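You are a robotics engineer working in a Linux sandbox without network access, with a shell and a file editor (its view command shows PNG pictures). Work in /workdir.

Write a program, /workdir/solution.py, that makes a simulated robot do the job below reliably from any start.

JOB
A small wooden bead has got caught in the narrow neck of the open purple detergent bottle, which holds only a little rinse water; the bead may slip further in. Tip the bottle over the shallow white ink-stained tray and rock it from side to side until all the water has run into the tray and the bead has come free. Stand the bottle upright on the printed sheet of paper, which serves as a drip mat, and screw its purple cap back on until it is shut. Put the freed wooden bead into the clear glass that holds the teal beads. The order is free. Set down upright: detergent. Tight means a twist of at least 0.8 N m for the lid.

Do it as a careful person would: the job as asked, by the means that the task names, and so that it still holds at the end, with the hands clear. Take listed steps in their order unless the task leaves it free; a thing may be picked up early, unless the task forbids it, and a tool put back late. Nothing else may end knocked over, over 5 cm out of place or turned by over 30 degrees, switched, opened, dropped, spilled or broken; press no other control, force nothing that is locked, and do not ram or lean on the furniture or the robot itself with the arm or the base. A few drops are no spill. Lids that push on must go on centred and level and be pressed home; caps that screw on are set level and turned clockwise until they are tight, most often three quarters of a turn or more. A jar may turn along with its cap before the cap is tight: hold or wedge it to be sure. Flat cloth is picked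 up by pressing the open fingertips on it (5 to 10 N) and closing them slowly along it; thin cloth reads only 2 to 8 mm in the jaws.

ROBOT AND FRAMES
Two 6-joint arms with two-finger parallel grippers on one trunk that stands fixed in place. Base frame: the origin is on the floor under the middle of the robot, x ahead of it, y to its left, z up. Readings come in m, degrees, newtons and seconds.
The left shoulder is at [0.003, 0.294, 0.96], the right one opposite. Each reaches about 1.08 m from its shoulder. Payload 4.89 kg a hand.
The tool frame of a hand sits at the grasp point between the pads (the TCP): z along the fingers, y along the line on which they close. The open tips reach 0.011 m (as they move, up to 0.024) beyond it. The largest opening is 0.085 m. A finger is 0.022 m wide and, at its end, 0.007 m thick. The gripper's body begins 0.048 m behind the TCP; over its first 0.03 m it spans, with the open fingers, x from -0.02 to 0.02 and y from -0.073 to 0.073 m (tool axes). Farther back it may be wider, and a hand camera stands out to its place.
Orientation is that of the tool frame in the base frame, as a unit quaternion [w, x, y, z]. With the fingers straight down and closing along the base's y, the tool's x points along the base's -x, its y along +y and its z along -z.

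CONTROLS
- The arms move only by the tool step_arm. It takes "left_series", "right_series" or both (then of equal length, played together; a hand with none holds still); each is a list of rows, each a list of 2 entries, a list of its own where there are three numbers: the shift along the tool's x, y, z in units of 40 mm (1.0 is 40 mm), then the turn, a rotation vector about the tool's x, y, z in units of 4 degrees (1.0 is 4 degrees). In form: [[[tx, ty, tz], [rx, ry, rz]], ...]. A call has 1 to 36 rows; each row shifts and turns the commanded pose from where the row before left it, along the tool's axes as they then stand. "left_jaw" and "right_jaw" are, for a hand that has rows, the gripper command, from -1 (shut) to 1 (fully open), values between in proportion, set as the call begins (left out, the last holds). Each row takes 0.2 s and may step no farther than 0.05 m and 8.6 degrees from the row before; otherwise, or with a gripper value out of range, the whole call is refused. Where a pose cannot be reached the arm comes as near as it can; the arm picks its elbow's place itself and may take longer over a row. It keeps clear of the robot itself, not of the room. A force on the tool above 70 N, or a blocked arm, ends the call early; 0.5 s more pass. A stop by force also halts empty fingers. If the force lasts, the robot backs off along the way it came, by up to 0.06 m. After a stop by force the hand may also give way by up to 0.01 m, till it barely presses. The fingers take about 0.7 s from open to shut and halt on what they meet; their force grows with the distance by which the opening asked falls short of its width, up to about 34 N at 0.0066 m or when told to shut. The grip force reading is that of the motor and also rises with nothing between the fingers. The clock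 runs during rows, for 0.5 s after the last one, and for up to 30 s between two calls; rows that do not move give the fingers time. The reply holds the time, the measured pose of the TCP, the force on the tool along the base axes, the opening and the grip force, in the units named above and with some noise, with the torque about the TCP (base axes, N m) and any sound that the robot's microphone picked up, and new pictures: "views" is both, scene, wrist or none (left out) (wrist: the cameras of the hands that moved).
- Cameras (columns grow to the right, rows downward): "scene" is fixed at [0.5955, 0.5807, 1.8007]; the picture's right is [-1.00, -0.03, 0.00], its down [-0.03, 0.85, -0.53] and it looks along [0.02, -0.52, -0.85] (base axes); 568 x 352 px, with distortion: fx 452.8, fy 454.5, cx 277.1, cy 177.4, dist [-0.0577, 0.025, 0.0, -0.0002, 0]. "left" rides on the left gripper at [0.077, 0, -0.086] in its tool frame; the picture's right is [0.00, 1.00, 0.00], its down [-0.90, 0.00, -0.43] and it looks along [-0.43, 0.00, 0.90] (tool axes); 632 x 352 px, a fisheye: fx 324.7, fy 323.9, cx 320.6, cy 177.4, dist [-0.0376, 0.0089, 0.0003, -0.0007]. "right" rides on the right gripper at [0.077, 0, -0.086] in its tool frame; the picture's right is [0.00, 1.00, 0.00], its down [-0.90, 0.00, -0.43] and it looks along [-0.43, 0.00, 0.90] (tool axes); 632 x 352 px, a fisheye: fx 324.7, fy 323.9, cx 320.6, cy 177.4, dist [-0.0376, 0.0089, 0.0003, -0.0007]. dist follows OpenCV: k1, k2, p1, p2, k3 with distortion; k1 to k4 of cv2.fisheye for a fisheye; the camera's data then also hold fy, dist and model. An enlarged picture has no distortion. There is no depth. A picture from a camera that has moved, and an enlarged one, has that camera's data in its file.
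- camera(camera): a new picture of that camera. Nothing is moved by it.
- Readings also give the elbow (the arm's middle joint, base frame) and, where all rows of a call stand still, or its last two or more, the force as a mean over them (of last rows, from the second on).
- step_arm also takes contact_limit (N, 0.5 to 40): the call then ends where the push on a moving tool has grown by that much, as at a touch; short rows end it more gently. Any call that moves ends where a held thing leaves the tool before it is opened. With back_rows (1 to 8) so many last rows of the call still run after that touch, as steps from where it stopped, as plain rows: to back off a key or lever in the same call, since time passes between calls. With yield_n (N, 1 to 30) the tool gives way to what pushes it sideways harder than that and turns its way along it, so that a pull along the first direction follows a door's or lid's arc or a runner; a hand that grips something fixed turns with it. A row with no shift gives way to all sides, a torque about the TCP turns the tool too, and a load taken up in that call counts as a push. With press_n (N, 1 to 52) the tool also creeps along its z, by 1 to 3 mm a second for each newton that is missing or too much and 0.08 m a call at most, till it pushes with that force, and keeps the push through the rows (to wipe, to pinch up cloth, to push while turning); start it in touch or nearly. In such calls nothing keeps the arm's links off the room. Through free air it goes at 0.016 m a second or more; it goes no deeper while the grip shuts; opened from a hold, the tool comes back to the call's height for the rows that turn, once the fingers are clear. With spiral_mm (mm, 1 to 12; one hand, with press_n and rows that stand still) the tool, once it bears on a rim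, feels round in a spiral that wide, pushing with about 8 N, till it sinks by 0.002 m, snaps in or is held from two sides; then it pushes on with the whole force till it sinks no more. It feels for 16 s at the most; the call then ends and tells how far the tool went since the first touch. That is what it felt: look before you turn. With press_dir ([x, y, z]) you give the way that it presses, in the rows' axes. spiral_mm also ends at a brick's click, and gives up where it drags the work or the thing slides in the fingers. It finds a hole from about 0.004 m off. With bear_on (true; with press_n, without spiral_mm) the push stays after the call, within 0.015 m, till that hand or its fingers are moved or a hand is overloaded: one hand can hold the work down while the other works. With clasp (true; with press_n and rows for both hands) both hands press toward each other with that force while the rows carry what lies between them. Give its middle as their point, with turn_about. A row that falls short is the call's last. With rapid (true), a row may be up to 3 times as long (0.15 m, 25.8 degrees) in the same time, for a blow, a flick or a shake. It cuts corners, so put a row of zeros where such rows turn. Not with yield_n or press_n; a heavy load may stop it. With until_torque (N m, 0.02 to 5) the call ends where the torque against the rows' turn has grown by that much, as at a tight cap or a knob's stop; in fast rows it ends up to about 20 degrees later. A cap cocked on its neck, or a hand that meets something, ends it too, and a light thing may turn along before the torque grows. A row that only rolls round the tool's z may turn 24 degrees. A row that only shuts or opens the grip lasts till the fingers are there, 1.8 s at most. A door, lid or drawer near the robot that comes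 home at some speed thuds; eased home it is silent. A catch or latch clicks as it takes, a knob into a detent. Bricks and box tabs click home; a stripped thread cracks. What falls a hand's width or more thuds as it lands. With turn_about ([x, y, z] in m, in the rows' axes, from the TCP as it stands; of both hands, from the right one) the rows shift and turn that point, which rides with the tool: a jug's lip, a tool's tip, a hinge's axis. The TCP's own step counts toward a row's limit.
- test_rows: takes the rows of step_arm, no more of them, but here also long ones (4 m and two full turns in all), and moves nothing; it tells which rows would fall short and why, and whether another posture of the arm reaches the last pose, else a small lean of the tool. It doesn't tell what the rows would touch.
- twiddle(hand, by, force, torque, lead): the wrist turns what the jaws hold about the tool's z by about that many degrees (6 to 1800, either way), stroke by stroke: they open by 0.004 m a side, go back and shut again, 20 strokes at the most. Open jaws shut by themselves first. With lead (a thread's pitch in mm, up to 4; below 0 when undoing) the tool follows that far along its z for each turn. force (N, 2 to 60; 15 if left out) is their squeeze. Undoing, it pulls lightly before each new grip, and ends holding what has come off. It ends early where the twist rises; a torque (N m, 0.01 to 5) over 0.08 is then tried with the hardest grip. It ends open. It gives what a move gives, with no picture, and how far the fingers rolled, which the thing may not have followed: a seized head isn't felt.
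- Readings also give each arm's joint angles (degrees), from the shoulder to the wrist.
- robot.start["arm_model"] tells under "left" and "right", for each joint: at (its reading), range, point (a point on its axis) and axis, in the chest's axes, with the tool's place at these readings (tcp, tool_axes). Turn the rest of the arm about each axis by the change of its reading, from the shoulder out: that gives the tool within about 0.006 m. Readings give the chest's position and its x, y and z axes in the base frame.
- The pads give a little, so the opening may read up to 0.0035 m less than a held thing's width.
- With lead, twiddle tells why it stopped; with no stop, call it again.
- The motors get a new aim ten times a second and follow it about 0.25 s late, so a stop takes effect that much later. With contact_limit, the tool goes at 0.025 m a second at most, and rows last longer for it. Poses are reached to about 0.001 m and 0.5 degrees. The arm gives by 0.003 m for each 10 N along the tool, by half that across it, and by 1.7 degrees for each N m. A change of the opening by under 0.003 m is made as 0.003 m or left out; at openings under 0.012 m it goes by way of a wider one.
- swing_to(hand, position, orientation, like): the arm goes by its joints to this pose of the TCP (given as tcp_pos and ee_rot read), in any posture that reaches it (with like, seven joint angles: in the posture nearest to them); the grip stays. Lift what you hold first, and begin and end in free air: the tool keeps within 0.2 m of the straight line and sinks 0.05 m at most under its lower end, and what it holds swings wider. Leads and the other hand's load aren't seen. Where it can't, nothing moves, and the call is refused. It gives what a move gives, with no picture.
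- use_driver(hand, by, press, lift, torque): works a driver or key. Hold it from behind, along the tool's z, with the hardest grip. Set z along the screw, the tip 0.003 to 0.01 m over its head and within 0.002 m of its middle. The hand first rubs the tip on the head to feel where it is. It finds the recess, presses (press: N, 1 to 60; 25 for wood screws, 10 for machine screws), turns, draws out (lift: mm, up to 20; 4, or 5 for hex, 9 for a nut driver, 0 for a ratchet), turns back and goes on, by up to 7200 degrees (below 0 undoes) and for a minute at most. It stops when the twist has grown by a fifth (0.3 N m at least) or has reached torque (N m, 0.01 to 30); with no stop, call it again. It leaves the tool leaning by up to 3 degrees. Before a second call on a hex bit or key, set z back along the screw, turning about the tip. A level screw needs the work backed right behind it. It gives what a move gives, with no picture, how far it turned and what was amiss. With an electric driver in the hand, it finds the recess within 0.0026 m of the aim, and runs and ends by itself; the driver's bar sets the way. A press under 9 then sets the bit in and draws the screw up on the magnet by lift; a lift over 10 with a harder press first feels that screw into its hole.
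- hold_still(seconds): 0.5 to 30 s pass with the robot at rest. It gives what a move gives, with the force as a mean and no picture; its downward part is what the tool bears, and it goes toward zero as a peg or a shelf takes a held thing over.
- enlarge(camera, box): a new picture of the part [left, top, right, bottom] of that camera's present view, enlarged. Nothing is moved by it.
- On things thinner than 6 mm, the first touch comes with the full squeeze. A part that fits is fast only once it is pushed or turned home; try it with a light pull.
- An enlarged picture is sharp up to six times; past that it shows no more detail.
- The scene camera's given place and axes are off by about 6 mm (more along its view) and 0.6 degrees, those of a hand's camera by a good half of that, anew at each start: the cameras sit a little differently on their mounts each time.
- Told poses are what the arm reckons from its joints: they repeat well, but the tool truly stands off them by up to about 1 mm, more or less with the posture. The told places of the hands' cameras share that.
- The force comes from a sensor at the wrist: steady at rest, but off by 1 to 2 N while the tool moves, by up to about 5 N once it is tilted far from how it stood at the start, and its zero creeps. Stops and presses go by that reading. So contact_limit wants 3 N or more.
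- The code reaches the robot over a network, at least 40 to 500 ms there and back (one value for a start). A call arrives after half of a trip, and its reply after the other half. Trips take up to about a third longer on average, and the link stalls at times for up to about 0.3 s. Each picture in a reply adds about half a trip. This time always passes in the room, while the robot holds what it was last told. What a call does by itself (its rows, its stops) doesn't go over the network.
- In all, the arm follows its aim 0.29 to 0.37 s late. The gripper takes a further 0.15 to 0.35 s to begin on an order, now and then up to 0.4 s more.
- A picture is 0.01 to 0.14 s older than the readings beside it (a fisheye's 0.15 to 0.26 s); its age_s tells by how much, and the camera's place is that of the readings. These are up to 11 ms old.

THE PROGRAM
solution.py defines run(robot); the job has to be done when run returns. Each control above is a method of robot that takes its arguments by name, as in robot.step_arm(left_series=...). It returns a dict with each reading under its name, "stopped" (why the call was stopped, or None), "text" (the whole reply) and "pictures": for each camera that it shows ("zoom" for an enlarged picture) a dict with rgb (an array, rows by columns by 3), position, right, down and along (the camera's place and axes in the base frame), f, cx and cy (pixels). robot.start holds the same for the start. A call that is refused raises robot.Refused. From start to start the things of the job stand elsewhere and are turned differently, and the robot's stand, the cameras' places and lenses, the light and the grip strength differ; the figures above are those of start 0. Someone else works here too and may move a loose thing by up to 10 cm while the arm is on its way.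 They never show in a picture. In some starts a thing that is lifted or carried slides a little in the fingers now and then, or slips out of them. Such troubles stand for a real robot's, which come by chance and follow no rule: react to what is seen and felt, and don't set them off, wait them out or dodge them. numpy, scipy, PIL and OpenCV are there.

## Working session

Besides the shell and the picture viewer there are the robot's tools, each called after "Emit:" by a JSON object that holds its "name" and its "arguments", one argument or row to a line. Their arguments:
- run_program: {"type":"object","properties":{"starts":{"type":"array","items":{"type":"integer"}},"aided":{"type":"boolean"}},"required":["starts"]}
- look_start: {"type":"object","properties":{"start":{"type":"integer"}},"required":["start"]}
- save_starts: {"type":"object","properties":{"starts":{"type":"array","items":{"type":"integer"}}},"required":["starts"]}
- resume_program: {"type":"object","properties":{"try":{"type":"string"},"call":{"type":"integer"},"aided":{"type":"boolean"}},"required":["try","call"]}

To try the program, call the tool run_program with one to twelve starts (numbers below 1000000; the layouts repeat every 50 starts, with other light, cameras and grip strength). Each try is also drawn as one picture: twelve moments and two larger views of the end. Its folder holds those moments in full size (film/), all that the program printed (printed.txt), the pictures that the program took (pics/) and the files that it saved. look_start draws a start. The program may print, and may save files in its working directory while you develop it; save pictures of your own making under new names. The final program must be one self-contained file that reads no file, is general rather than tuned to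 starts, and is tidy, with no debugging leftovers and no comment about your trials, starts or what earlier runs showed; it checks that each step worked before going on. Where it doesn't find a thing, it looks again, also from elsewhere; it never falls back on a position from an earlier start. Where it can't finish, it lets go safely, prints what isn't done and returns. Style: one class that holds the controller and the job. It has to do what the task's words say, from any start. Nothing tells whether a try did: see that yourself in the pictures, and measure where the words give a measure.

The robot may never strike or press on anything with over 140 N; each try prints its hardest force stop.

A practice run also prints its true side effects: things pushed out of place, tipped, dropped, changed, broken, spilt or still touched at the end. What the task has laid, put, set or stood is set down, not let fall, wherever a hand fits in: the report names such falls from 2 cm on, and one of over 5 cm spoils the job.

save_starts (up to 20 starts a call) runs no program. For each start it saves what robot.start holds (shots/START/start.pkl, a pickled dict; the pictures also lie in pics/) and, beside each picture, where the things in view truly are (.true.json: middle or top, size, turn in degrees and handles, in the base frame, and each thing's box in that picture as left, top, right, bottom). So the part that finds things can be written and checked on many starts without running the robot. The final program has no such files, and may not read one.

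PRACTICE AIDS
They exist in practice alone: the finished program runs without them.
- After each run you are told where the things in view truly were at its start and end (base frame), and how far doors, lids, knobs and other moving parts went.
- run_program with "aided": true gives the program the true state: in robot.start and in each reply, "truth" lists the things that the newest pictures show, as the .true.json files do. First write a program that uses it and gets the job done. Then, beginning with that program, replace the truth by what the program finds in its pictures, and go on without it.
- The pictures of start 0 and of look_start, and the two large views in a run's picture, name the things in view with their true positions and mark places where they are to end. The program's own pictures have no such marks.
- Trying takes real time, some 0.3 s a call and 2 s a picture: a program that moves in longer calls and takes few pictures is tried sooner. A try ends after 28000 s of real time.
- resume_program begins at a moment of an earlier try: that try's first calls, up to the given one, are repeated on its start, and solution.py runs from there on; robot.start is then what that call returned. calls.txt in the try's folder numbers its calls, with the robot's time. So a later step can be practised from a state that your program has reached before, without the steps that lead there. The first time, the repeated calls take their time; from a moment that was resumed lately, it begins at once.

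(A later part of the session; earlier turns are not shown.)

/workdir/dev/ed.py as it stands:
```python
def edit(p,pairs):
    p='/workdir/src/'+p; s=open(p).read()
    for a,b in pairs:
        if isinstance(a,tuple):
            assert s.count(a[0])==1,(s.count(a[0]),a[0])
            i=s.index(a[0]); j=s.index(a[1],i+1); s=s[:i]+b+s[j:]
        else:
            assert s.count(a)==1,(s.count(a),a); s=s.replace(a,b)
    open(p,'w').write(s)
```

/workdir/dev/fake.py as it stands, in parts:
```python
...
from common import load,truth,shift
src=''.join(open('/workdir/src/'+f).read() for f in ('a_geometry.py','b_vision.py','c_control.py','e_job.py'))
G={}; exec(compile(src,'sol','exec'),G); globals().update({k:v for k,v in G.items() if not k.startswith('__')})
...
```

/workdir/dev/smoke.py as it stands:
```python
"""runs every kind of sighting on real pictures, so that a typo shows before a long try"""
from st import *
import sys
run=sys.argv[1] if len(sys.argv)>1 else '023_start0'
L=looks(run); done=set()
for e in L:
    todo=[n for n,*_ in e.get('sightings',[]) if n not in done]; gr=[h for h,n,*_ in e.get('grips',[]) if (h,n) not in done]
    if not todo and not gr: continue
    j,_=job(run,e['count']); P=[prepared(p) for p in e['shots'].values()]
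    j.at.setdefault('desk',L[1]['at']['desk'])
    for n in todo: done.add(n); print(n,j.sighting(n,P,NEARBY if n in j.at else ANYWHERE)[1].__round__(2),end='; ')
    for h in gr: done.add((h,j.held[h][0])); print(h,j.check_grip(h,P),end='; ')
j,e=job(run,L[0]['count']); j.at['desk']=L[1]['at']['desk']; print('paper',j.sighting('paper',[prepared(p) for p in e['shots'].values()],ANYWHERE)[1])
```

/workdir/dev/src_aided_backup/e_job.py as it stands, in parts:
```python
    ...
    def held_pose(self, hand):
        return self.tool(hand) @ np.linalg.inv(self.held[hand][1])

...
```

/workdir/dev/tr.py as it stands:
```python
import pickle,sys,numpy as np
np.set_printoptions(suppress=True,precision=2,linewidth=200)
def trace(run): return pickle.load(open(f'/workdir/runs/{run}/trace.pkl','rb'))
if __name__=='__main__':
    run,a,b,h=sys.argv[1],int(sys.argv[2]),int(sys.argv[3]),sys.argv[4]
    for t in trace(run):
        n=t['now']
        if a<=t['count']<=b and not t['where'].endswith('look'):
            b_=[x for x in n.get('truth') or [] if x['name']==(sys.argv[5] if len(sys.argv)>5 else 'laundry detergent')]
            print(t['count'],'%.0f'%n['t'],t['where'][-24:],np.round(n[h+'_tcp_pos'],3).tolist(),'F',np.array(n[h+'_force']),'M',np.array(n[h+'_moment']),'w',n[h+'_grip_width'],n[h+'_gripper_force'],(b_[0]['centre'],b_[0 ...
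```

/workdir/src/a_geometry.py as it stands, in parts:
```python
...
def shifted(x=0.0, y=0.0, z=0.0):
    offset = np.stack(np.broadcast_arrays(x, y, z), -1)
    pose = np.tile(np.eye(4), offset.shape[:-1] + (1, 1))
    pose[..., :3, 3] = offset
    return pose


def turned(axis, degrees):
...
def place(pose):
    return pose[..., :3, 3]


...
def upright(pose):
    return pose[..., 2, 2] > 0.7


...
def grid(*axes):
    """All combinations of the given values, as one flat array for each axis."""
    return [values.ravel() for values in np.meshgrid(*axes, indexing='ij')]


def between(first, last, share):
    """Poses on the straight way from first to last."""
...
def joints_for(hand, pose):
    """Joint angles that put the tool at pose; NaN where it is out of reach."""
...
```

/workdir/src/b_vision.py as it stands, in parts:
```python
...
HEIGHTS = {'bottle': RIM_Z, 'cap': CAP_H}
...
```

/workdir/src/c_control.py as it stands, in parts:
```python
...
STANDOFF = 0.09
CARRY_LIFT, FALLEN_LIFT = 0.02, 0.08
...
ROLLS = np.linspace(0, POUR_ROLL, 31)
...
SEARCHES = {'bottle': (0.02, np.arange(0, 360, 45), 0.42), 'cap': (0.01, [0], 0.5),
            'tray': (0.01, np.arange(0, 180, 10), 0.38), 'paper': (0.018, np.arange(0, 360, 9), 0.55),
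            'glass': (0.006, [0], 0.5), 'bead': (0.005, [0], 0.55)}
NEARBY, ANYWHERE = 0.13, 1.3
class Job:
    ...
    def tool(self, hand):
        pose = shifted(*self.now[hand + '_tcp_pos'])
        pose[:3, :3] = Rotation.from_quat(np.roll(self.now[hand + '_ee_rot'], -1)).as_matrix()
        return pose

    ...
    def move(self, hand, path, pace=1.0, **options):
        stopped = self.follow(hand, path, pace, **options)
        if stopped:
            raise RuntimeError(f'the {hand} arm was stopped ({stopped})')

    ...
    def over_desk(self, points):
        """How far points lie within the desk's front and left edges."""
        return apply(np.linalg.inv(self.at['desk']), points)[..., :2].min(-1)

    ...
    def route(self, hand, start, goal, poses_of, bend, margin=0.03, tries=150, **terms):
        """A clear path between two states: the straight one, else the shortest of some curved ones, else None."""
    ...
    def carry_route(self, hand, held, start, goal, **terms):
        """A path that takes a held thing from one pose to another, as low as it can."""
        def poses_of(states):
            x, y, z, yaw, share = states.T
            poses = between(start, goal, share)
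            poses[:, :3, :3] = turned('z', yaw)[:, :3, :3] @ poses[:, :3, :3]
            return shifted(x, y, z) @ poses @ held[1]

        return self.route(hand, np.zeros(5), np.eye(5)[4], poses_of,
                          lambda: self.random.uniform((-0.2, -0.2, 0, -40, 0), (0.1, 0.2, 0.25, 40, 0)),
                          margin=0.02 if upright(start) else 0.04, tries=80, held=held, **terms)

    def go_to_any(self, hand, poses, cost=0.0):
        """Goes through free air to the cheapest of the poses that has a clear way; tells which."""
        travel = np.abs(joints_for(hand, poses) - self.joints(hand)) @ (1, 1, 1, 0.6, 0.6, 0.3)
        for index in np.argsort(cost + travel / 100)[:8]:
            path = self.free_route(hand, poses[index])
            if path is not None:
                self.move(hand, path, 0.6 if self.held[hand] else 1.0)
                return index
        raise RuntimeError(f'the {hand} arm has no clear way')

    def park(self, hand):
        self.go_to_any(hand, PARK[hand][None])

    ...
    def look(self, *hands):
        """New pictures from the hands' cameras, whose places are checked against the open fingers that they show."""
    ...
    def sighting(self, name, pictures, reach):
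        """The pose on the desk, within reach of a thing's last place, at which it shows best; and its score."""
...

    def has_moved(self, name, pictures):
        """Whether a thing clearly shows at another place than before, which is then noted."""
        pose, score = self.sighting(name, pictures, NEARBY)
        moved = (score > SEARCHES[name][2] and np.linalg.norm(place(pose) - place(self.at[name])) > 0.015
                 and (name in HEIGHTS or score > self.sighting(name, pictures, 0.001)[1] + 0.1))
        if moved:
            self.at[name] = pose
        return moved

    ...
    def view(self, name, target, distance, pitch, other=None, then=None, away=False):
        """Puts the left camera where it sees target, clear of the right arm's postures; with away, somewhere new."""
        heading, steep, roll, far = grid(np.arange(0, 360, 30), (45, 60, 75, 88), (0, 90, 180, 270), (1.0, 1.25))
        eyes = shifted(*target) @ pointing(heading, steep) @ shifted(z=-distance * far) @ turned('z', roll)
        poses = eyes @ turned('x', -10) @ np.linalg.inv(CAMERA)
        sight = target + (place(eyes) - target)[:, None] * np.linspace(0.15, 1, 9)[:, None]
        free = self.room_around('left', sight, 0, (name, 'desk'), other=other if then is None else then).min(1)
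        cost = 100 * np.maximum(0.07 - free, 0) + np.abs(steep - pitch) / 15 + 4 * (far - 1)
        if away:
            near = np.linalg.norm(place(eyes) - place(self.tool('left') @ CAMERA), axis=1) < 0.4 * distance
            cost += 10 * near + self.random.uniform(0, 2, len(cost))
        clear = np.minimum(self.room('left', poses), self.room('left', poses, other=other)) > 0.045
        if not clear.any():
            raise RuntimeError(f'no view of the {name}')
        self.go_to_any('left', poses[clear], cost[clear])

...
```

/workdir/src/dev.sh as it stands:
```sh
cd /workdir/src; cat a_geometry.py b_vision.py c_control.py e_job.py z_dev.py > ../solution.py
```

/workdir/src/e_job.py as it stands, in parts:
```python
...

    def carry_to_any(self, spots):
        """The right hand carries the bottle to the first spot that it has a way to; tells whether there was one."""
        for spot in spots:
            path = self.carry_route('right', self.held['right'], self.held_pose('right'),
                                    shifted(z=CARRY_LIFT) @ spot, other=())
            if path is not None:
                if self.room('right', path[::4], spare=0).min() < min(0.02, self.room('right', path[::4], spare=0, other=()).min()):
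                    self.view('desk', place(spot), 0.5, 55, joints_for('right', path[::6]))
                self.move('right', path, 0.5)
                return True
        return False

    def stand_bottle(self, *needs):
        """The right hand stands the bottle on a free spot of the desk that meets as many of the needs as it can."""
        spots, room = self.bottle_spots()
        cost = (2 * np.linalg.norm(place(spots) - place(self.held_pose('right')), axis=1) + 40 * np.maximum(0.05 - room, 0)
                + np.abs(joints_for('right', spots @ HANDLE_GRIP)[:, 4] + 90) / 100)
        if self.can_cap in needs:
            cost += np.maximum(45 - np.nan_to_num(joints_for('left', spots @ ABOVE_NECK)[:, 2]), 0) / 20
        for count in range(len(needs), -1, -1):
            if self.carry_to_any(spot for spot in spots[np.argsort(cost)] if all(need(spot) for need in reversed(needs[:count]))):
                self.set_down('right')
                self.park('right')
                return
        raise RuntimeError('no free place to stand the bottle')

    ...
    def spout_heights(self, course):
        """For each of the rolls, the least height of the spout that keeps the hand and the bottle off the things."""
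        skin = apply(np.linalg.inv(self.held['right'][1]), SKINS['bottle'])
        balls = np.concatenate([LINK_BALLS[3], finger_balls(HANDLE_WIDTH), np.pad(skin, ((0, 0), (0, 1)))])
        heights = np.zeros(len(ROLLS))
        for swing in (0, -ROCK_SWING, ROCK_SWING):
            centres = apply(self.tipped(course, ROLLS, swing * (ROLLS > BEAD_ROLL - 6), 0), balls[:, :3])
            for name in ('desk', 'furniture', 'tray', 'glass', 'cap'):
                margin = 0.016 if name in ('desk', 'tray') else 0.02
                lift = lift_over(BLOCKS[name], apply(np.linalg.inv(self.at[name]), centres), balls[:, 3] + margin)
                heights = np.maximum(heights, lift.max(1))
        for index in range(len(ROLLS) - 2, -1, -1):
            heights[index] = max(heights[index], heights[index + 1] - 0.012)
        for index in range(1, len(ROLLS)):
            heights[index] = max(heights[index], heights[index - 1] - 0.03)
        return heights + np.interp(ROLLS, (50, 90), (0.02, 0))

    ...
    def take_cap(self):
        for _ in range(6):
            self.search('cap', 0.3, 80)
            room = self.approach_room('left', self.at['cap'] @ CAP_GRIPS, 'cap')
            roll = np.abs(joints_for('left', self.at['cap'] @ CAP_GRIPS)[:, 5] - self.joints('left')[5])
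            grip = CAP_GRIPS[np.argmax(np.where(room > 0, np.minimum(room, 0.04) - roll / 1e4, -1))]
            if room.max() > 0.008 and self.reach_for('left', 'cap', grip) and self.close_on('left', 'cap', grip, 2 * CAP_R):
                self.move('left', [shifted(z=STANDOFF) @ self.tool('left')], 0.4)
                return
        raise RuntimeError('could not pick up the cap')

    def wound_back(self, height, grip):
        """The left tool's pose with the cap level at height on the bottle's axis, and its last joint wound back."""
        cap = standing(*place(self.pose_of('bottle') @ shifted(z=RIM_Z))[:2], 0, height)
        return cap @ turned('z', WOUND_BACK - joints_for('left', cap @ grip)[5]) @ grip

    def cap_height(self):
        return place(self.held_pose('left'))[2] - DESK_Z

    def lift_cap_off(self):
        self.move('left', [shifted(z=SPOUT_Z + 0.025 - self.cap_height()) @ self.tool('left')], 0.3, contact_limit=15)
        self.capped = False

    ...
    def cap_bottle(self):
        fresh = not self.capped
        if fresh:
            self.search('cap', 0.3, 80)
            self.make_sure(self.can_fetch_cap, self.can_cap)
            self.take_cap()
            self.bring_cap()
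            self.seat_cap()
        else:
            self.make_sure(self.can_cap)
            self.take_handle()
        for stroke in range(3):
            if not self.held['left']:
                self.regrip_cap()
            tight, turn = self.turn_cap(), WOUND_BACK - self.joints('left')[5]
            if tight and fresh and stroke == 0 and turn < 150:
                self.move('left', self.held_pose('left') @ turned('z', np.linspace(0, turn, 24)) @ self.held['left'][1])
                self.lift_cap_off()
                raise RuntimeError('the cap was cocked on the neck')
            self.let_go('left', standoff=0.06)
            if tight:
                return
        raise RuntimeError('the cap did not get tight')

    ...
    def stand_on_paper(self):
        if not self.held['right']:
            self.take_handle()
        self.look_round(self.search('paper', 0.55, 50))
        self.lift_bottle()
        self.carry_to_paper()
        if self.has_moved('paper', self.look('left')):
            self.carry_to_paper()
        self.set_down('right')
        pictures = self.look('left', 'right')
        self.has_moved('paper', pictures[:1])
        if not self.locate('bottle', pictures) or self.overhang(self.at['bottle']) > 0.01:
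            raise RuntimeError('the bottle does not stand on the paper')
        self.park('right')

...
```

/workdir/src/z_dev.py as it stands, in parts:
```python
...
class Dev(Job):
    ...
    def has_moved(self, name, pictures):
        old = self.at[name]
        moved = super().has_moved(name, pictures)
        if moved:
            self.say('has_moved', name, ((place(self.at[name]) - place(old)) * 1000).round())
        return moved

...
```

```bash
cd /workdir/dev; export OMP_NUM_THREADS=1 OPENBLAS_NUM_THREADS=1; python3 - <<'E'
from ed import edit
edit('c_control.py',[
(("    def has_moved(self, name, pictures):","        if moved:"),'''    def has_moved(self, name, pictures, in_view=1.0):
        """Whether a thing, of which a share is in view, clearly shows at another place than before, which is noted."""
        pose, score = self.sighting(name, pictures, NEARBY)
        moved = (score > in_view * SEARCHES[name][2] and np.linalg.norm(place(pose) - place(self.at[name])) > 0.015
                 and (name in HEIGHTS or score > self.sighting(name, pictures, 0.001)[1] + 0.1))
'''),
(('''        """A path that takes a held thing from one pose to another, as low as it can."""''',"    def go_to_any"),
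'''        """A low path that takes a held thing from one pose to another, if possible with room for it to slide."""
        def poses_of(states):
            x, y, z, yaw, share = states.T
            poses = between(start, goal, share)
            poses[:, :3, :3] = turned('z', yaw)[:, :3, :3] @ poses[:, :3, :3]
            return shifted(x, y, z) @ poses @ held[1]

        def bend():
            return self.random.uniform((-0.2, -0.2, 0, -40, 0), (0.1, 0.2, 0.25, 40, 0))

        for margin in (0.05, 0.02 if upright(start) else 0.04):
            path = self.route(hand, np.zeros(5), np.eye(5)[4], poses_of, bend, margin, 80, held=held, **terms)
            if path is not None:
                return path
        return None

'''),
])
edit('e_job.py',[
("np.interp(ROLLS, (50, 90), (0.02, 0))","np.interp(ROLLS, (50, 90), (0.035, 0))"),
("if self.has_moved('paper', self.look('left')):","if self.has_moved('paper', self.look('left'), 0.7):"),
("self.has_moved('paper', pictures[:1])","self.has_moved('paper', pictures[:1], 0.7)"),
("""                self.move('left', [shifted(z=STANDOFF) @ self.tool('left')], 0.4)
                return
        raise RuntimeError('could not pick up the cap')
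""","""                return
        raise RuntimeError('could not pick up the cap')

    def lift_cap(self):
        \"\"\"Lifts the cap on a slant away from the desk's edge.\"\"\"
        self.move('left', [shifted(z=CARRY_LIFT) @ self.tool('left')], 0.4)
        x, y = grid(*[np.linspace(-0.15, 0.15, 11)] * 2)
        poses = shifted(x, y, STANDOFF) @ self.tool('left')
        cost = 40 * np.abs(0.2 - self.over_desk(place(poses))) + 10 * np.hypot(x, y)
        room = self.room('left', poses)
        clear = room >= min(0.05, room.max())
        self.go_to_any('left', poses[clear], cost[clear])
"""),
("""            self.take_cap()
""","""            self.take_cap()
            self.lift_cap()
"""),
])
edit('z_dev.py',[("def has_moved(self, name, pictures):","def has_moved(self, name, pictures, *a):"),("super().has_moved(name, pictures)","super().has_moved(name, pictures, *a)")])
E
cat fk.sh; time sh fk.sh 2>&1 | tail -30; python3 smoke.py 2>&1 | tail
```

```text
#!/bin/sh
# all 40 layouts through the stand-in; prints only trouble and a short summary
cd /workdir/dev; python3 fake.py ${1:-0} $((${1:-0}+20)) $2 > /tmp/f1.txt & python3 fake.py $((${1:-0}+20)) $((${1:-0}+40)) $2 > /tmp/f2.txt; wait
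cat /tmp/f1.txt /tmp/f2.txt | grep -v "^[0-9]* ok" | cut -c1-200; cat /tmp/f1.txt /tmp/f2.txt | grep -c "^[0-9]* ok"
cat /tmp/f1.txt /tmp/f2.txt | awk '/ ok /{s+=$6;n++} END{print "mean sim time",s/n}'
4 Trouble in standing the bottle on the paper: no view of the desk.
Trouble in standing the bottle on the paper: no view of the desk.
 cpu 5.0 simt 411 calls 131 pics 65 ['left bottle p55 0.03', 'pour 40 -1 12 [0.059 0.051 0.043]']
8 Trouble in standing the bottle on the paper: no view of the desk.
Trouble in standing the bottle on the paper: no view of the desk.
Trouble in standing the bottle on the paper: no view of the desk.
Trouble in standing the bottle on the paper: no view of the desk.
Trouble in standing the bottle on the paper: no view of the desk.
Not done: standing the bottle on the paper; putting the bead into the glass; taking the hands away.
 cpu 5.3 simt 442 calls 137 pics 71 ['pour 60 -1 12 [0.069 0.051 0.043]']
24 Trouble in standing the bottle on the paper: no view of the desk.
Trouble in standing the bottle on the paper: no view of the desk.
Trouble in standing the bottle on the paper: no view of the desk.
 cpu 6.9 simt 492 calls 154 pics 73 ['left bottle p55 0.09', 'pour 0 1 12 [0.06  0.051 0.043]']
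33 Trouble in standing the bottle on the paper: no view of the desk.
 cpu 5.7 simt 379 calls 117 pics 57 ['left bottle p55 0.27', 'pour 50 -1 12 [0.059 0.051 0.043]']
34 Trouble in standing the bottle on the paper: no view of the desk.
 cpu 5.3 simt 325 calls 101 pics 55 ['pour 40 -1 3 [0.061 0.052 0.043]']
38 Trouble in standing the bottle on the paper: no view of the desk.
Trouble in standing the bottle on the paper: no view of the desk.
 cpu 7.5 simt 416 calls 132 pics 65 ['left bottle p55 0.02', 'pour 0 1 3 [0.085 0.052 0.043]']
34
mean sim time 314.794
bottle 0.74; cap 0.83; tray 0.55; glass 0.67; right True; bead 0.91; left True; paper 0.6736223
real	1m45.152s
user	3m6.124s
sys	0m10.804s
```

```bash
cd /workdir/dev; export OMP_NUM_THREADS=1 OPENBLAS_NUM_THREADS=1; python3 - <<'E'
from ed import edit
edit('c_control.py',[("(0, 90, 180, 270), (1.0, 1.25))","(0, 90, 180, 270), (1.0, 1.25, 1.55))")])
E
time sh fk.sh 2>&1 | tail -30; sed -n 1,200p fake.py | head -120
```

```text
40
mean sim time 314.175
"""kinematic stand-in robot to test planning"""
import sys,io,contextlib,time,traceback,numpy as np
from common import load,truth,shift
src=''.join(open('/workdir/src/'+f).read() for f in ('a_geometry.py','b_vision.py','c_control.py','e_job.py'))
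G={}; exec(compile(src,'sol','exec'),G); globals().update({k:v for k,v in G.items() if not k.startswith('__')})
class Fake:
    class Refused(Exception): pass
    def __init__(s,n,rng=None):
        st=load(n); s.T={}; s.q={}; s.w={'left':.085,'right':.085}; s.t=0; s.hold={}; s.tw=0; s.calls=0; s.pics=0
        for h in s.w:
            T=shifted(*st[h+'_tcp_pos']); T[:3,:3]=Rotation.from_quat(np.roll(st[h+'_ee_rot'],-1)).as_matrix(); s.T[h]=T; s.q[h]=np.delete(st[h+'_joint angles'],2)
        t=truth(n); s.paper=t['paper sheet']
        s.P={k:standing(*t[m]['centre'][:2],t[m]['yaw']) for k,m in (('bottle','laundry detergent'),('tray','mixing tray'),('glass','bead jar'))}
        s.P['cap']=standing(*(shift(n)[:2]+(0.686,-0.021)))
        if rng is not None:
            s.P['bottle']=s.P['bottle']@turned('z',rng.uniform(0,360)); s.P['tray']=s.P['tray']@turned('z',rng.uniform(0,360))
        s.P['bead']=s.P['tray']@shifted(0.01,0.01,0.013)
        c=np.array(s.paper['own_corners']); e=max((c[1]-c[0],c[3]-c[0]),key=np.linalg.norm); s.P['paper']=standing(*s.paper['centre'][:2],np.degrees(np.arctan2(e[1],e[0])))
        s.desk=shifted(*shift(n))@standing(0.382*.7071,0.418*.7071,-45)
        s.start=s.reply()
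    def reply(s,stopped=None):
        o={'t':s.t,'stopped':stopped,'right_mean force':[0,0,0]}
        for h in s.w:
            o[h+'_tcp_pos']=place(s.T[h]).tolist(); o[h+'_ee_rot']=np.roll(Rotation.from_matrix(s.T[h][:3,:3]).as_quat(),1).tolist()
            o[h+'_joint angles']=np.insert(s.q[h],2,0).tolist(); o[h+'_grip_width']=s.w[h]; o[h+'_force']=[0,0,0]; o[h+'_moment']=[0,0,max(0,(s.tw-265)*.06)]
        return o
    def camera(s,camera): s.pics+=1; return s.reply()
    def hold_still(s,seconds): s.t+=seconds; return s.reply()
    def swing_to(s,hand,position,orientation,like):
        s.q[hand]=np.delete(like,2); assert allowed(s.q[hand]),(hand,s.q[hand]); s.T[hand]=link_frames(hand,s.q[hand])[3]; return s.reply()
    def step_arm(s,**a):
        h='left' if 'left_series' in a else 'right'; rows=a[h+'_series']; assert 1<=len(rows)<=36; s.calls+=1; s.t+=.7+.2*len(rows)
        if h+'_jaw' in a:
            s.w[h]=(a[h+'_jaw']+1)/2*.085; s.hold.pop(h,None)
            if s.w[h]==0:
                for k,l,w in (('cap',(0,0,.032),.058),('cap',(0,0,.02),.058),('bottle',(.07,0,.157),.024),('bottle',(0,0,.258),.052),('bead',(0,0,.016),.019)):
                    if np.linalg.norm(place(s.P[k]@shifted(*l))-place(s.T[h]))<.012: s.hold[h]=(k,np.linalg.inv(s.T[h])@s.P[k]); s.w[h]=w; break
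        for t,r in rows:
            assert np.linalg.norm(t)*.04<=.05 and (np.linalg.norm(r)*4<=8.6 or not any(r[:2]+t)),(t,r)
            D=shifted(*np.multiply(t,.04)); D[:3,:3]=Rotation.from_rotvec(np.multiply(r,4),degrees=True).as_matrix(); s.T[h]=s.T[h]@D
            s.q[h]=joints_for(h,s.T[h]); assert np.isfinite(s.q[h]).all() and abs(s.q[h][5])<175,('reach',h,s.q[h])
            k=s.hold.get(h,[None])[0]
            if k: s.P[k]=s.T[h]@s.hold[h][1]
            if k=='cap' and np.linalg.norm(t)<.02 and place(s.P[k])[2]<.995 and place(s.P[k])[2]>.9:
                s.tw+=r[2]*4
                if 'until_torque' in a and s.tw>268: return s.reply('torque')
            if 'contact_limit' in a and len(rows)>1 and rows[0]==rows[-1]:
                z=place(s.P[k])[2] if k else place(s.T[h])[2]
                if k in HEIGHTS and not (k=='cap' and z>.9): z=apply(s.P[k],SKINS[k])[:,2].min()+(.25 if k=='cap' else 0)
                if not k and s.w[h]==0 and np.linalg.norm((middle_of('cap',s.P['cap'])-place(s.T[h]))[:2])<.01:
                    if s.P['cap'][2,2]>.7 and z<.804: return s.reply('touch')
                    continue
                if z<{'bottle':.7401,'cap':.9901,'bead':.794,None:.7668}[k]: return s.reply('touch')
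        return s.reply()
class Sim(Job):
    def look(s,*hands):
        G['match']=lambda *a:(s.robot.desk,1); s.robot.pics+=len(hands); return list(hands)
    def sighting(s,name,pictures,reach):
        P=s.robot.P[name]
        if name in HEIGHTS and abs(P[2,2])<.7: return P,1
        return (shifted(*place(P)) if name=='bead' else standing(*place(P)[:2],yaw_of(P) if name not in('cap','glass') else 0)),1
    def check_grip(s,*a,**k): return True
if __name__=='__main__':
    rand=len(sys.argv)>3
    for n in range(int(sys.argv[1]),int(sys.argv[2])):
        f=Fake(n%40,np.random.default_rng(n) if rand else None); t0=time.time(); buf=io.StringIO(); log=[]
        j=Sim(f)
        for name in ('plan_transfer','plan_pour'):
            def wrap(fn,name=name):
                def g(*a,**k):
                    r=fn(*a,**k); log.append(('%s %s p%d %.2f'%(a[0],a[1],np.degrees(np.arcsin(-r[0][2,2])),np.linalg.norm(place(r[1])-place(j.at[a[1]]))) if r else 'none') if name=='plan_transfer' else 'pour %d %d %d '%r[0][1:4]+str(np.interp((103,135,160),ROLLS,j.spout_heights(r[0])).round(3))); return r
                return g
            setattr(j,name,wrap(getattr(j,name)))
        try:
            with contextlib.redirect_stdout(buf): j.run()
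            res='ok' if not buf.getvalue() else buf.getvalue()
        except Exception as e:
            res='FAIL '+repr(e)+' '+'/'.join(f.name for f in traceback.extract_tb(e.__traceback__)[2:])
        print(n,res,'cpu %.1f simt %d calls %d pics %d'%(time.time()-t0,f.t,f.calls,f.pics),log,flush=True)
real	1m44.008s
user	3m4.587s
sys	0m15.260s
```

```bash
cd /workdir/dev; export OMP_NUM_THREADS=1 OPENBLAS_NUM_THREADS=1; python3 - <<'E'
from ed import edit
edit('e_job.py',[(("    def carry_to_any(self, spots):","    def stand_bottle"),'''    def make_way(self, path, target):
        """Takes the left arm out of the right one's path, if possible to where it can look on."""
        if self.room('right', path, spare=0).min() < min(0.02, self.room('right', path, spare=0, other=()).min()):
            try:
                self.view('desk', target, 0.5, 55, joints_for('right', path))
            except RuntimeError:
                self.park('left')

    def carry_to_any(self, spots):
        """The right hand carries the bottle to the first spot that it has a way to; tells whether there was one."""
        for spot in spots:
            path = self.carry_route('right', self.held['right'], self.held_pose('right'),
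                                    shifted(z=CARRY_LIFT) @ spot, other=())
            if path is not None:
                self.make_way(path[::-4], place(spot))
                self.move('right', path, 0.5)
                return True
        return False

''')])
E
python3 fake.py 4 9 | cut -c1-100; cd ..; sh src/dev.sh; cd dev; python3 smoke.py | tail -3; cat rep2.sh
```

```text
4 ok cpu 6.0 simt 307 calls 97 pics 49 ['left bottle p55 0.03', 'pour 40 -1 12 [0.059 0.051 0.043]']
5 ok cpu 4.0 simt 271 calls 84 pics 47 ['pour 50 -1 12 [0.059 0.051 0.043]']
6 ok cpu 5.1 simt 310 calls 98 pics 49 ['left bottle p55 0.06', 'pour 60 -1 12 [0.059 0.051 0.043]']
7 ok cpu 4.1 simt 331 calls 100 pics 49 ['left bottle p55 0.06', 'pour 70 -1 12 [0.126 0.058 0.043]'
8 ok cpu 3.8 simt 290 calls 86 pics 47 ['pour 60 -1 12 [0.069 0.051 0.043]']
bottle 0.74; cap 0.83; tray 0.55; glass 0.67; right True; bead 0.91; left True; paper 0.6736223
#!/bin/sh
# sh rep2.sh 039 : only the unusual lines
for r in /workdir/runs/$1_*; do echo "== $(basename $r) $(grep tight $r/dev.txt | tail -1 | cut -d' ' -f4-)"; grep -v "clear_hands$\|out of reach\|it sank and bears\|tight True\|pinch True\|MOVED bottle right \[ *-\?[0-9]\. *-\?[0-9]\. *-\?[0-9]\.\]\|GRIP right bottle  \[ *-\?[0-9]\. *-\?[0-9]\. *-\?[0-9]\.\]" $r/dev.txt | head -${2:-8} | cut -c1-140; done
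```

Emit:
{"name": "run_program", "arguments": {
  "starts": [106,115,117,118,6,120,124,125,126,127,128,129],
  "aided": true
}}

```text
start 106: the program ran to its end; ended at 569 s after 220 calls; force stops 0; side effects: none; picture: runs/041_start106/film.png
truly, at the start (base frame, m): laundry detergent middle [0.805, 0.001, 0.881], turned 143.0 degrees; mixing tray middle [0.691, 0.152, 0.748], turned 129.0 degrees; paper sheet middle [1.011, -0.212, 0.74], its own corners [[0.835, -0.222, 0.74], [0.977, -0.385, 0.74], [1.187, -0.202, 0.74], [1.046, -0.039, 0.74]], 100% lying open; wooden bead middle [0.813, -0.005, 0.99], turned 53.0 degrees; bead jar middle [0.616, 0.402, 0.786], turned 8.0 degrees
truly, at the end (base frame, m): laundry detergent middle [0.998, -0.229, 0.882], turned -139.0 degrees; mixing tray middle [0.694, 0.149, 0.748], turned 129.0 degrees; paper sheet middle [1.011, -0.213, 0.74], its own corners [[0.835, -0.223, 0.74], [0.977, -0.386, 0.74], [1.187, -0.202, 0.74], [1.044, -0.039, 0.74]], 100% lying open; wooden bead middle [0.608, 0.396, 0.767], turned 99.0 degrees; bead jar middle [0.616, 0.402, 0.786], turned 8.0 degrees
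Trouble in emptying the bottle into the tray: the bottle has slid in the fingers.
Trouble in emptying the bottle into the tray: the bottle has slid in the fingers.

start 115: the program ran to its end; ended at 423 s after 155 calls; force stops 0; side effects: none; picture: runs/041_start115/film.png
truly, at the start (base frame, m): laundry detergent middle [0.829, -0.116, 0.881], turned 49.0 degrees; mixing tray middle [0.673, 0.222, 0.748], turned 174.0 degrees; paper sheet middle [1.011, -0.212, 0.74], its own corners [[0.835, -0.222, 0.74], [0.977, -0.385, 0.74], [1.187, -0.202, 0.74], [1.046, -0.039, 0.74]], 100% lying open; wooden bead middle [0.822, -0.123, 0.99], turned -41.0 degrees; bead jar middle [0.44, 0.189, 0.786], turned 49.0 degrees
truly, at the end (base frame, m): laundry detergent middle [1.013, -0.213, 0.882], turned -140.0 degrees; mixing tray middle [0.673, 0.222, 0.748], turned 174.0 degrees; paper sheet middle [1.012, -0.211, 0.74], its own corners [[0.836, -0.221, 0.74], [0.977, -0.384, 0.74], [1.188, -0.202, 0.74], [1.047, -0.038, 0.74]], 100% lying open; wooden bead middle [0.432, 0.189, 0.766], turned 18.0 degrees; bead jar middle [0.44, 0.189, 0.786], turned 49.0 degrees

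start 117: the program ran to its end; ended at 412 s after 152 calls; force stops 0; side effects: none; picture: runs/041_start117/film.png
truly, at the start (base frame, m): laundry detergent middle [0.854, -0.116, 0.881], turned -134.0 degrees; mixing tray middle [0.665, 0.366, 0.748], turned -100.0 degrees; paper sheet middle [1.011, -0.212, 0.74], its own corners [[0.835, -0.222, 0.74], [0.977, -0.385, 0.74], [1.187, -0.202, 0.74], [1.046, -0.039, 0.74]], 100% lying open; wooden bead middle [0.861, -0.109, 0.99], turned 136.0 degrees; bead jar middle [0.463, 0.411, 0.786], turned 127.0 degrees
truly, at the end (base frame, m): laundry detergent middle [1.014, -0.214, 0.882], turned -139.0 degrees; mixing tray middle [0.646, 0.372, 0.748], turned -108.0 degrees; paper sheet middle [1.01, -0.212, 0.74], its own corners [[0.834, -0.222, 0.74], [0.975, -0.385, 0.74], [1.186, -0.202, 0.74], [1.045, -0.039, 0.74]], 100% lying open; wooden bead middle [0.467, 0.416, 0.765], turned -101.0 degrees; bead jar middle [0.463, 0.411, 0.786], turned 127.0 degrees
Trouble in emptying the bottle into the tray: the right arm was stopped (stopped in row 13 (right hand): the held thing left the tool; the commanded pose is now the measured one).

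start 118: the program ran to its end; ended at 331 s after 137 calls; force stops 0; side effects: none; picture: runs/041_start118/film.png
truly, at the start (base frame, m): laundry detergent middle [0.931, 0.069, 0.881], turned -126.0 degrees; mixing tray middle [0.581, 0.11, 0.748], turned -165.0 degrees; paper sheet middle [1.011, -0.212, 0.74], its own corners [[0.835, -0.222, 0.74], [0.977, -0.385, 0.74], [1.187, -0.202, 0.74], [1.046, -0.039, 0.74]], 100% lying open; wooden bead middle [0.936, 0.077, 0.99], turned 144.0 degrees; bead jar middle [0.473, 0.262, 0.786], turned 155.0 degrees
truly, at the end (base frame, m): laundry detergent middle [1.013, -0.217, 0.882], turned -140.0 degrees; mixing tray middle [0.581, 0.11, 0.748], turned -165.0 degrees; paper sheet middle [1.013, -0.211, 0.74], its own corners [[0.837, -0.219, 0.74], [0.977, -0.383, 0.74], [1.189, -0.202, 0.74], [1.049, -0.038, 0.74]], 100% lying open; wooden bead middle [0.472, 0.281, 0.766], turned 24.0 degrees; bead jar middle [0.473, 0.262, 0.786], turned 155.0 degrees

start 6: the program ran to its end; ended at 367 s after 151 calls; force stops 0; side effects: none; picture: runs/041_start6/film.png
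truly, at the start (base frame, m): laundry detergent middle [0.805, 0.001, 0.881], turned 143.0 degrees; mixing tray middle [0.692, 0.151, 0.748], turned 129.0 degrees; paper sheet middle [1.011, -0.212, 0.74], its own corners [[0.835, -0.222, 0.74], [0.977, -0.385, 0.74], [1.187, -0.202, 0.74], [1.046, -0.039, 0.74]], 100% lying open; wooden bead middle [0.813, -0.005, 0.99], turned 53.0 degrees; bead jar middle [0.617, 0.402, 0.786], turned 8.0 degrees
truly, at the end (base frame, m): laundry detergent middle [1.013, -0.215, 0.882], turned -140.0 degrees; mixing tray middle [0.692, 0.151, 0.748], turned 129.0 degrees; paper sheet middle [1.012, -0.212, 0.74], its own corners [[0.836, -0.222, 0.74], [0.978, -0.385, 0.74], [1.188, -0.201, 0.74], [1.046, -0.039, 0.74]], 100% lying open; wooden bead middle [0.611, 0.404, 0.767], turned -74.0 degrees; bead jar middle [0.617, 0.402, 0.786], turned 8.0 degrees

start 120: the program ran to its end; ended at 371 s after 150 calls; force stops 0; side effects: none; picture: runs/041_start120/film.png
truly, at the start (base frame, m): laundry detergent middle [0.913, 0.106, 0.881], turned 87.0 degrees; mixing tray middle [0.566, 0.117, 0.748], turned -128.0 degrees; paper sheet middle [1.011, -0.212, 0.74], its own corners [[0.835, -0.222, 0.74], [0.977, -0.385, 0.74], [1.187, -0.202, 0.74], [1.046, -0.039, 0.74]], 100% lying open; wooden bead middle [0.912, 0.096, 0.99], turned -3.0 degrees; bead jar middle [0.611, 0.355, 0.786], turned 77.0 degrees
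truly, at the end (base frame, m): laundry detergent middle [1.005, -0.211, 0.882], turned -139.0 degrees; mixing tray middle [0.566, 0.117, 0.748], turned -128.0 degrees; paper sheet middle [1.012, -0.211, 0.74], its own corners [[0.836, -0.221, 0.74], [0.978, -0.384, 0.74], [1.188, -0.201, 0.74], [1.047, -0.038, 0.74]], 100% lying open; wooden bead middle [0.62, 0.355, 0.766], turned 168.0 degrees; bead jar middle [0.611, 0.355, 0.786], turned 77.0 degrees

start 124: the program ran to its end; ended at 654 s after 226 calls; force stops 0; side effects: none; picture: runs/041_start124/film.png
truly, at the start (base frame, m): laundry detergent middle [0.969, 0.059, 0.881], turned -58.0 degrees; mixing tray middle [0.749, 0.194, 0.748], turned 79.0 degrees; paper sheet middle [1.011, -0.212, 0.74], its own corners [[0.835, -0.222, 0.74], [0.977, -0.385, 0.74], [1.187, -0.202, 0.74], [1.046, -0.039, 0.74]], 100% lying open; wooden bead middle [0.964, 0.067, 0.99], turned -148.0 degrees; bead jar middle [0.491, 0.443, 0.786], turned 165.0 degrees
truly, at the end (base frame, m): laundry detergent middle [1.012, -0.208, 0.882], turned -140.0 degrees; mixing tray middle [0.749, 0.195, 0.748], turned 79.0 degrees; paper sheet middle [1.012, -0.212, 0.74], its own corners [[0.836, -0.222, 0.74], [0.977, -0.385, 0.74], [1.188, -0.202, 0.74], [1.046, -0.039, 0.74]], 100% lying open; wooden bead middle [0.501, 0.431, 0.767], turned -139.0 degrees; bead jar middle [0.491, 0.443, 0.786], turned 165.0 degrees
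truly, parts that move: paper suitcase left clasp turns from 0 (shut) to 80 (open) degrees: 0 at the start, 0 to 0 on the way, 0 at the end
Trouble in emptying the bottle into the tray: the right arm was stopped (stopped in row 18 (right hand): the held thing left the tool; the commanded pose is now the measured one).

start 125: the program ran to its end; ended at 390 s after 156 calls; force stops 0; side effects: none; picture: runs/041_start125/film.png
truly, at the start (base frame, m): laundry detergent middle [0.916, 0.016, 0.881], turned 26.0 degrees; mixing tray middle [0.499, 0.317, 0.748], turned -139.0 degrees; paper sheet middle [1.011, -0.212, 0.74], its own corners [[0.835, -0.222, 0.74], [0.977, -0.385, 0.74], [1.187, -0.202, 0.74], [1.046, -0.039, 0.74]], 100% lying open; wooden bead middle [0.907, 0.012, 0.99], turned -65.0 degrees; bead jar middle [0.576, 0.484, 0.786], turned 168.0 degrees
truly, at the end (base frame, m): laundry detergent middle [1.01, -0.209, 0.882], turned -139.0 degrees; mixing tray middle [0.499, 0.317, 0.748], turned -139.0 degrees; paper sheet middle [1.012, -0.212, 0.74], its own corners [[0.836, -0.222, 0.74], [0.978, -0.385, 0.74], [1.188, -0.202, 0.74], [1.046, -0.039, 0.74]], 100% lying open; wooden bead middle [0.575, 0.483, 0.767], turned 18.0 degrees; bead jar middle [0.576, 0.484, 0.786], turned 168.0 degrees

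start 126: the program ran to its end; ended at 418 s after 154 calls; force stops 0; side effects: none; picture: runs/041_start126/film.png
truly, at the start (base frame, m): laundry detergent middle [0.837, 0.084, 0.881], turned -14.0 degrees; mixing tray middle [0.675, 0.223, 0.748], turned 39.0 degrees; paper sheet middle [1.011, -0.212, 0.74], its own corners [[0.835, -0.222, 0.74], [0.977, -0.385, 0.74], [1.187, -0.202, 0.74], [1.046, -0.039, 0.74]], 100% lying open; wooden bead middle [0.827, 0.087, 0.99], turned -104.0 degrees; bead jar middle [0.544, 0.274, 0.786], turned 37.0 degrees
truly, at the end (base frame, m): laundry detergent middle [1.004, -0.218, 0.882], turned -139.0 degrees; mixing tray middle [0.675, 0.223, 0.748], turned 39.0 degrees; paper sheet middle [1.013, -0.21, 0.74], its own corners [[0.837, -0.218, 0.74], [0.976, -0.383, 0.74], [1.189, -0.203, 0.74], [1.05, -0.038, 0.74]], 100% lying open; wooden bead middle [0.534, 0.257, 0.768], turned 165.0 degrees; bead jar middle [0.544, 0.274, 0.786], turned 37.0 degrees

start 127: the program ran to its end; ended at 832 s after 325 calls; force stops 0; side effects: desk sheet was pushed out of place; picture: runs/041_start127/film.png
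truly, at the start (base frame, m): laundry detergent middle [0.923, 0.062, 0.881], turned -72.0 degrees; mixing tray middle [0.625, 0.39, 0.748], turned -108.0 degrees; paper sheet middle [1.011, -0.212, 0.74], its own corners [[0.835, -0.222, 0.74], [0.977, -0.385, 0.74], [1.187, -0.202, 0.74], [1.046, -0.039, 0.74]], 100% lying open; wooden bead middle [0.92, 0.072, 0.99], turned -163.0 degrees; bead jar middle [0.524, 0.248, 0.786], turned -102.0 degrees
truly, at the end (base frame, m): laundry detergent middle [0.988, -0.226, 0.882], turned -140.0 degrees; mixing tray middle [0.625, 0.39, 0.748], turned -108.0 degrees; paper sheet middle [1.032, -0.286, 0.74], its own corners [[0.859, -0.252, 0.74], [0.956, -0.445, 0.739], [1.205, -0.32, 0.74], [1.108, -0.127, 0.74]], 100% lying open; wooden bead middle [0.53, 0.252, 0.766], turned 144.0 degrees; bead jar middle [0.524, 0.248, 0.786], turned -102.0 degrees
Trouble in screwing the cap on: the left arm was stopped (stopped in row 13 (left hand): the held thing left the tool; the commanded pose is now the measured one).
Trouble in screwing the cap on: could not stand the cap up.

start 128: the program ran to its end; ended at 372 s after 137 calls; force stops 0; side effects: none; picture: runs/041_start128/film.png
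truly, at the start (base frame, m): laundry detergent middle [0.91, 0.054, 0.881], turned -139.0 degrees; mixing tray middle [0.506, 0.242, 0.748], turned -152.0 degrees; paper sheet middle [1.011, -0.212, 0.74], its own corners [[0.835, -0.222, 0.74], [0.977, -0.385, 0.74], [1.187, -0.202, 0.74], [1.046, -0.039, 0.74]], 100% lying open; wooden bead middle [0.918, 0.061, 0.99], turned 131.0 degrees; bead jar middle [0.725, 0.317, 0.786], turned 133.0 degrees
truly, at the end (base frame, m): laundry detergent middle [1.006, -0.218, 0.882], turned -140.0 degrees; mixing tray middle [0.506, 0.242, 0.748], turned -152.0 degrees; paper sheet middle [1.013, -0.212, 0.74], its own corners [[0.837, -0.227, 0.74], [0.983, -0.386, 0.74], [1.189, -0.198, 0.74], [1.043, -0.039, 0.74]], 100% lying open; wooden bead middle [0.724, 0.325, 0.766], turned 47.0 degrees; bead jar middle [0.725, 0.317, 0.786], turned 133.0 degrees

start 129: the program ran to its end; ended at 401 s after 160 calls; force stops 0; side effects: none; picture: runs/041_start129/film.png
truly, at the start (base frame, m): laundry detergent middle [0.951, 0.168, 0.881], turned -55.0 degrees; mixing tray middle [0.674, 0.446, 0.748], turned 154.0 degrees; paper sheet middle [1.047, -0.176, 0.74], its own corners [[0.87, -0.186, 0.74], [1.012, -0.349, 0.74], [1.223, -0.166, 0.74], [1.081, -0.003, 0.74]], 100% lying open; wooden bead middle [0.945, 0.176, 0.99], turned -145.0 degrees; bead jar middle [0.5, 0.277, 0.786], turned -119.0 degrees
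truly, at the end (base frame, m): laundry detergent middle [1.039, -0.182, 0.882], turned -139.0 degrees; mixing tray middle [0.674, 0.446, 0.748], turned 154.0 degrees; paper sheet middle [1.049, -0.175, 0.74], its own corners [[0.873, -0.185, 0.74], [1.015, -0.348, 0.74], [1.225, -0.164, 0.74], [1.083, -0.002, 0.74]], 100% lying open; wooden bead middle [0.512, 0.272, 0.766], turned 127.0 degrees; bead jar middle [0.5, 0.277, 0.786], turned -119.0 degrees
```

```bash
cd /workdir/dev; ls ../runs | grep ^04; sh rep2.sh 041 12
```

```text
041_start106
041_start115
041_start117
041_start118
041_start120
041_start124
041_start125
041_start126
041_start127
041_start128
041_start129
041_start6
== 041_start106 True -98 1.04 0.248 spirals 1
[34 85s] MOVED bottle right [-17.  -2. -15.] tilt 0 empty_bottle/lift_bottle/hover
[35 85s] GRIP right bottle  [ 5.  1. 11.]
[39 96s] GRIP right bottle  [ 2.  1. 11.]
[43 112s] MOVED bottle right [-4. 10. -6.] tilt 70 empty_bottle/pour/tip
[76 198s] MOVED bottle right [-45.   8. -14.] tilt 20 empty_bottle/pour
[184 476s] MOVED bottle right [-14.   1.  -3.] tilt 8 stand_on_paper/lift_bottle/hover
== 041_start115 True -100 1.08 0.2478 spirals 1
== 041_start117 True -98 1.0 0.2465 spirals 1
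[47 121s] TEXT empty_bottle/pour/tip ['heard: thud', 'stopped in row 13 (right hand): the held thing left the tool; the commanded pose is no
[47 121s] MOVED bottle right [ 31. -41.  78.] tilt 90 empty_bottle/pour/tip
[47 121s] MOVED tray None [-19.   6.   0.] tilt 0 empty_bottle/pour/tip
[54 147s] OFF bottle [-3.  1. -1.] 45 0.76
[54 147s] has_moved tray [-18.   3.   0.]
[58 159s] OFF bottle [ 2. -2. -0.] 94 0.68
== 041_start118 True -98 0.98 0.247 spirals 0
== 041_start120 True -102 1.04 0.2473 spirals 1
[40 103s] MOVED bottle right [-11.   0.  -3.] tilt 9 empty_bottle/pour
== 041_start124 True -98 1.0 0.2421 spirals 0
[63 179s] TEXT empty_bottle/pour/tip ['heard: thud', 'stopped in row 18 (right hand): the held thing left the tool; the commanded pose is no
[63 179s] MOVED bottle right [ -74. -116.   14.] tilt 90 empty_bottle/pour/tip
[63 179s] MOVED cap None [-23. -24.   0.] tilt 0 empty_bottle/pour/tip
[72 208s] has_moved cap [-18. -26.   0.]
[76 220s] OFF bottle [ 2.  4. -0.] 179 0.61
[83 243s] OFF bottle [-92.  56.  36.] -124 0.93
[85 251s] OFF bottle [ 2.  6. -1.] -179 0.47
[91 270s] OFF bottle [-92.  58.  36.] -134 0.9
[93 278s] MISS bottle 0.42
[95 283s] OFF bottle [-3.  6. -1.] 178 0.65
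[102 306s] OFF bottle [ 2.  4. -0.] 179 0.73
[159 471s] MOVED cap left [-1. -1. -6.] tilt 15 ng_cap/take_handle/search/view/go_to_any
== 041_start125 True -104 1.08 0.2478 spirals 1
== 041_start126 True -102 1.06 0.2466 spirals 1
== 041_start127 True -98 0.99 0.2464 spirals 1
[4 6s] OFF bottle [13. -0.  0.] -2 0.5
[87 225s] TEXT cap_bottle/lift_cap/go_to_any ['heard: thud', 'stopped in row 13 (left hand): the held thing left the tool; the commanded pos
[87 225s] MOVED cap left [-143.   88.  260.] tilt 163 cap_bottle/lift_cap/go_to_any
[93 239s] MISS cap 0
[109 286s] MOVED cap right [-2.  6.  1.] tilt 90 stand_up/turn_cap_over/transfer
[294 772s] MOVED bottle right [-11.  -2.  -4.] tilt 9 and_on_paper/carry_to_paper/carry_to_any
[294 772s] MOVED paper None [ 19. -75.   0.] tilt None and_on_paper/carry_to_paper/carry_to_any
== 041_start128 True -98 0.99 0.2467 spirals 1
== 041_start129 True -100 1.09 0.243 spirals 0
[4 6s] MISS bottle 0.4
[4 6s] MISS cap 0.27
[97 263s] MOVED cap left [-2. -1. -5.] tilt 0 cap_bottle/bring_cap/go_to_any
== 041_start6 True -98 1.04 0.2473 spirals 0
```

```bash
cd /workdir/dev; python3 tr.py 041_start127 84 88 left lid | cut -c1-220; python3 - <<'E'
from tr import *
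last=None
for t in trace('041_start127'):
    if 87<=t['count']<=290:
        c=[x for x in t['now'].get('truth') or [] if x['name']=='lid']
        w=t['where']
        if w.endswith(('set_jaws','touch_down')) and c and ('close_on' in w or 'let_go' in w): print(t['count'],w[-50:],c[0]['centre'],c[0].get('tilt'),t['now']['left_grip_width'],t['now']['right_grip_width'])
E
```

```text
84 218 bottle/take_cap/close_on [0.686, -0.02, 0.766] F [0.5 0.3 0.7] M [-0.04  0.07  0.  ] w 0.0853 0.0 ([0.686, -0.021, 0.76], 0)
85 220 ke_cap/close_on/set_jaws [0.686, -0.02, 0.766] F [0.7 0.2 0.6] M [-0.01  0.1   0.  ] w 0.058 36.8 ([0.686, -0.021, 0.76], 0)
86 221 cap_bottle/lift_cap [0.686, -0.02, 0.786] F [ 0.2 -0.3 -0.2] M [0.04 0.02 0.  ] w 0.058 36.1 ([0.686, -0.021, 0.78], 0)
87 225 ottle/lift_cap/go_to_any [0.675, -0.02, 0.998] F [-1.   0.3  0. ] M [-0.06 -0.14  0.  ] w 0.0003 2.0 ([0.856, -0.137, 0.768], 163)
88 227 ar_hands/let_go/set_jaws [0.675, -0.021, 0.998] F [-0.8  0.4  0.4] M [-0.07 -0.1   0.  ] w 0.0849 0.1 ([0.878, -0.134, 0.76], 180)
88 clear_hands/clear_hands/let_go/set_jaws [0.878, -0.134, 0.76] 180 0.0849 0.0853
106 stand_up/turn_cap_over/transfer/close_on/set_jaws [0.878, -0.135, 0.76] 180 0.0849 0.0567
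111 up/turn_cap_over/transfer/set_down/let_go/set_jaws [0.572, 0.144, 0.769] 90 0.0849 0.0853
122 stand_up/turn_cap_over/transfer/close_on/set_jaws [0.572, 0.144, 0.769] 89 0.058 0.0853
127 up/turn_cap_over/transfer/set_down/let_go/set_jaws [0.679, 0.25, 0.769] 90 0.0853 0.0853
137 stand_up/turn_cap_over/transfer/close_on/set_jaws [0.678, 0.249, 0.77] 90 0.0577 0.0853
141 up/turn_cap_over/transfer/set_down/let_go/set_jaws [0.624, 0.206, 0.769] 90 0.0853 0.0853
151 stand_up/turn_cap_over/transfer/close_on/set_jaws [0.624, 0.205, 0.771] 90 0.0573 0.0853
155 up/turn_cap_over/transfer/set_down/let_go/set_jaws [0.566, 0.146, 0.769] 90 0.0849 0.0853
165 stand_up/turn_cap_over/transfer/close_on/set_jaws [0.566, 0.145, 0.77] 88 0.058 0.0853
169 up/turn_cap_over/transfer/set_down/let_go/set_jaws [0.594, 0.175, 0.769] 90 0.0853 0.0853
179 stand_up/turn_cap_over/transfer/close_on/set_jaws [0.594, 0.174, 0.769] 89 0.058 0.0853
183 up/turn_cap_over/transfer/set_down/let_go/set_jaws [0.682, 0.258, 0.769] 90 0.0853 0.0853
193 stand_up/turn_cap_over/transfer/close_on/set_jaws [0.682, 0.257, 0.77] 90 0.0567 0.0853
197 up/turn_cap_over/transfer/set_down/let_go/set_jaws [0.423, 0.283, 0.769] 90 0.0853 0.0853
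207 stand_up/turn_cap_over/transfer/close_on/set_jaws [0.423, 0.282, 0.77] 90 0.0573 0.0853
212 up/turn_cap_over/transfer/set_down/let_go/set_jaws [0.59, 0.159, 0.769] 90 0.0853 0.0853
224 stand_up/turn_cap_over/transfer/close_on/set_jaws [0.589, 0.16, 0.77] 91 0.0573 0.0853
228 up/turn_cap_over/transfer/set_down/let_go/set_jaws [0.594, 0.11, 0.769] 90 0.0849 0.0853
238 stand_up/turn_cap_over/transfer/close_on/set_jaws [0.594, 0.11, 0.769] 89 0.0589 0.0853
244 up/turn_cap_over/transfer/set_down/let_go/set_jaws [0.567, 0.141, 0.76] 0 0.0853 0.0853
257 cap_bottle/take_cap/close_on/set_jaws [0.567, 0.141, 0.76] 0 0.0567 0.0853
268 cap_bottle/bring_cap/grip_handle/close_on/set_jaws [0.777, 0.13, 1.069] 0 0.0567 0.0239
283 cap_bottle/let_go/set_jaws [0.782, 0.121, 1.007] 0 0.0853 0.0239
```

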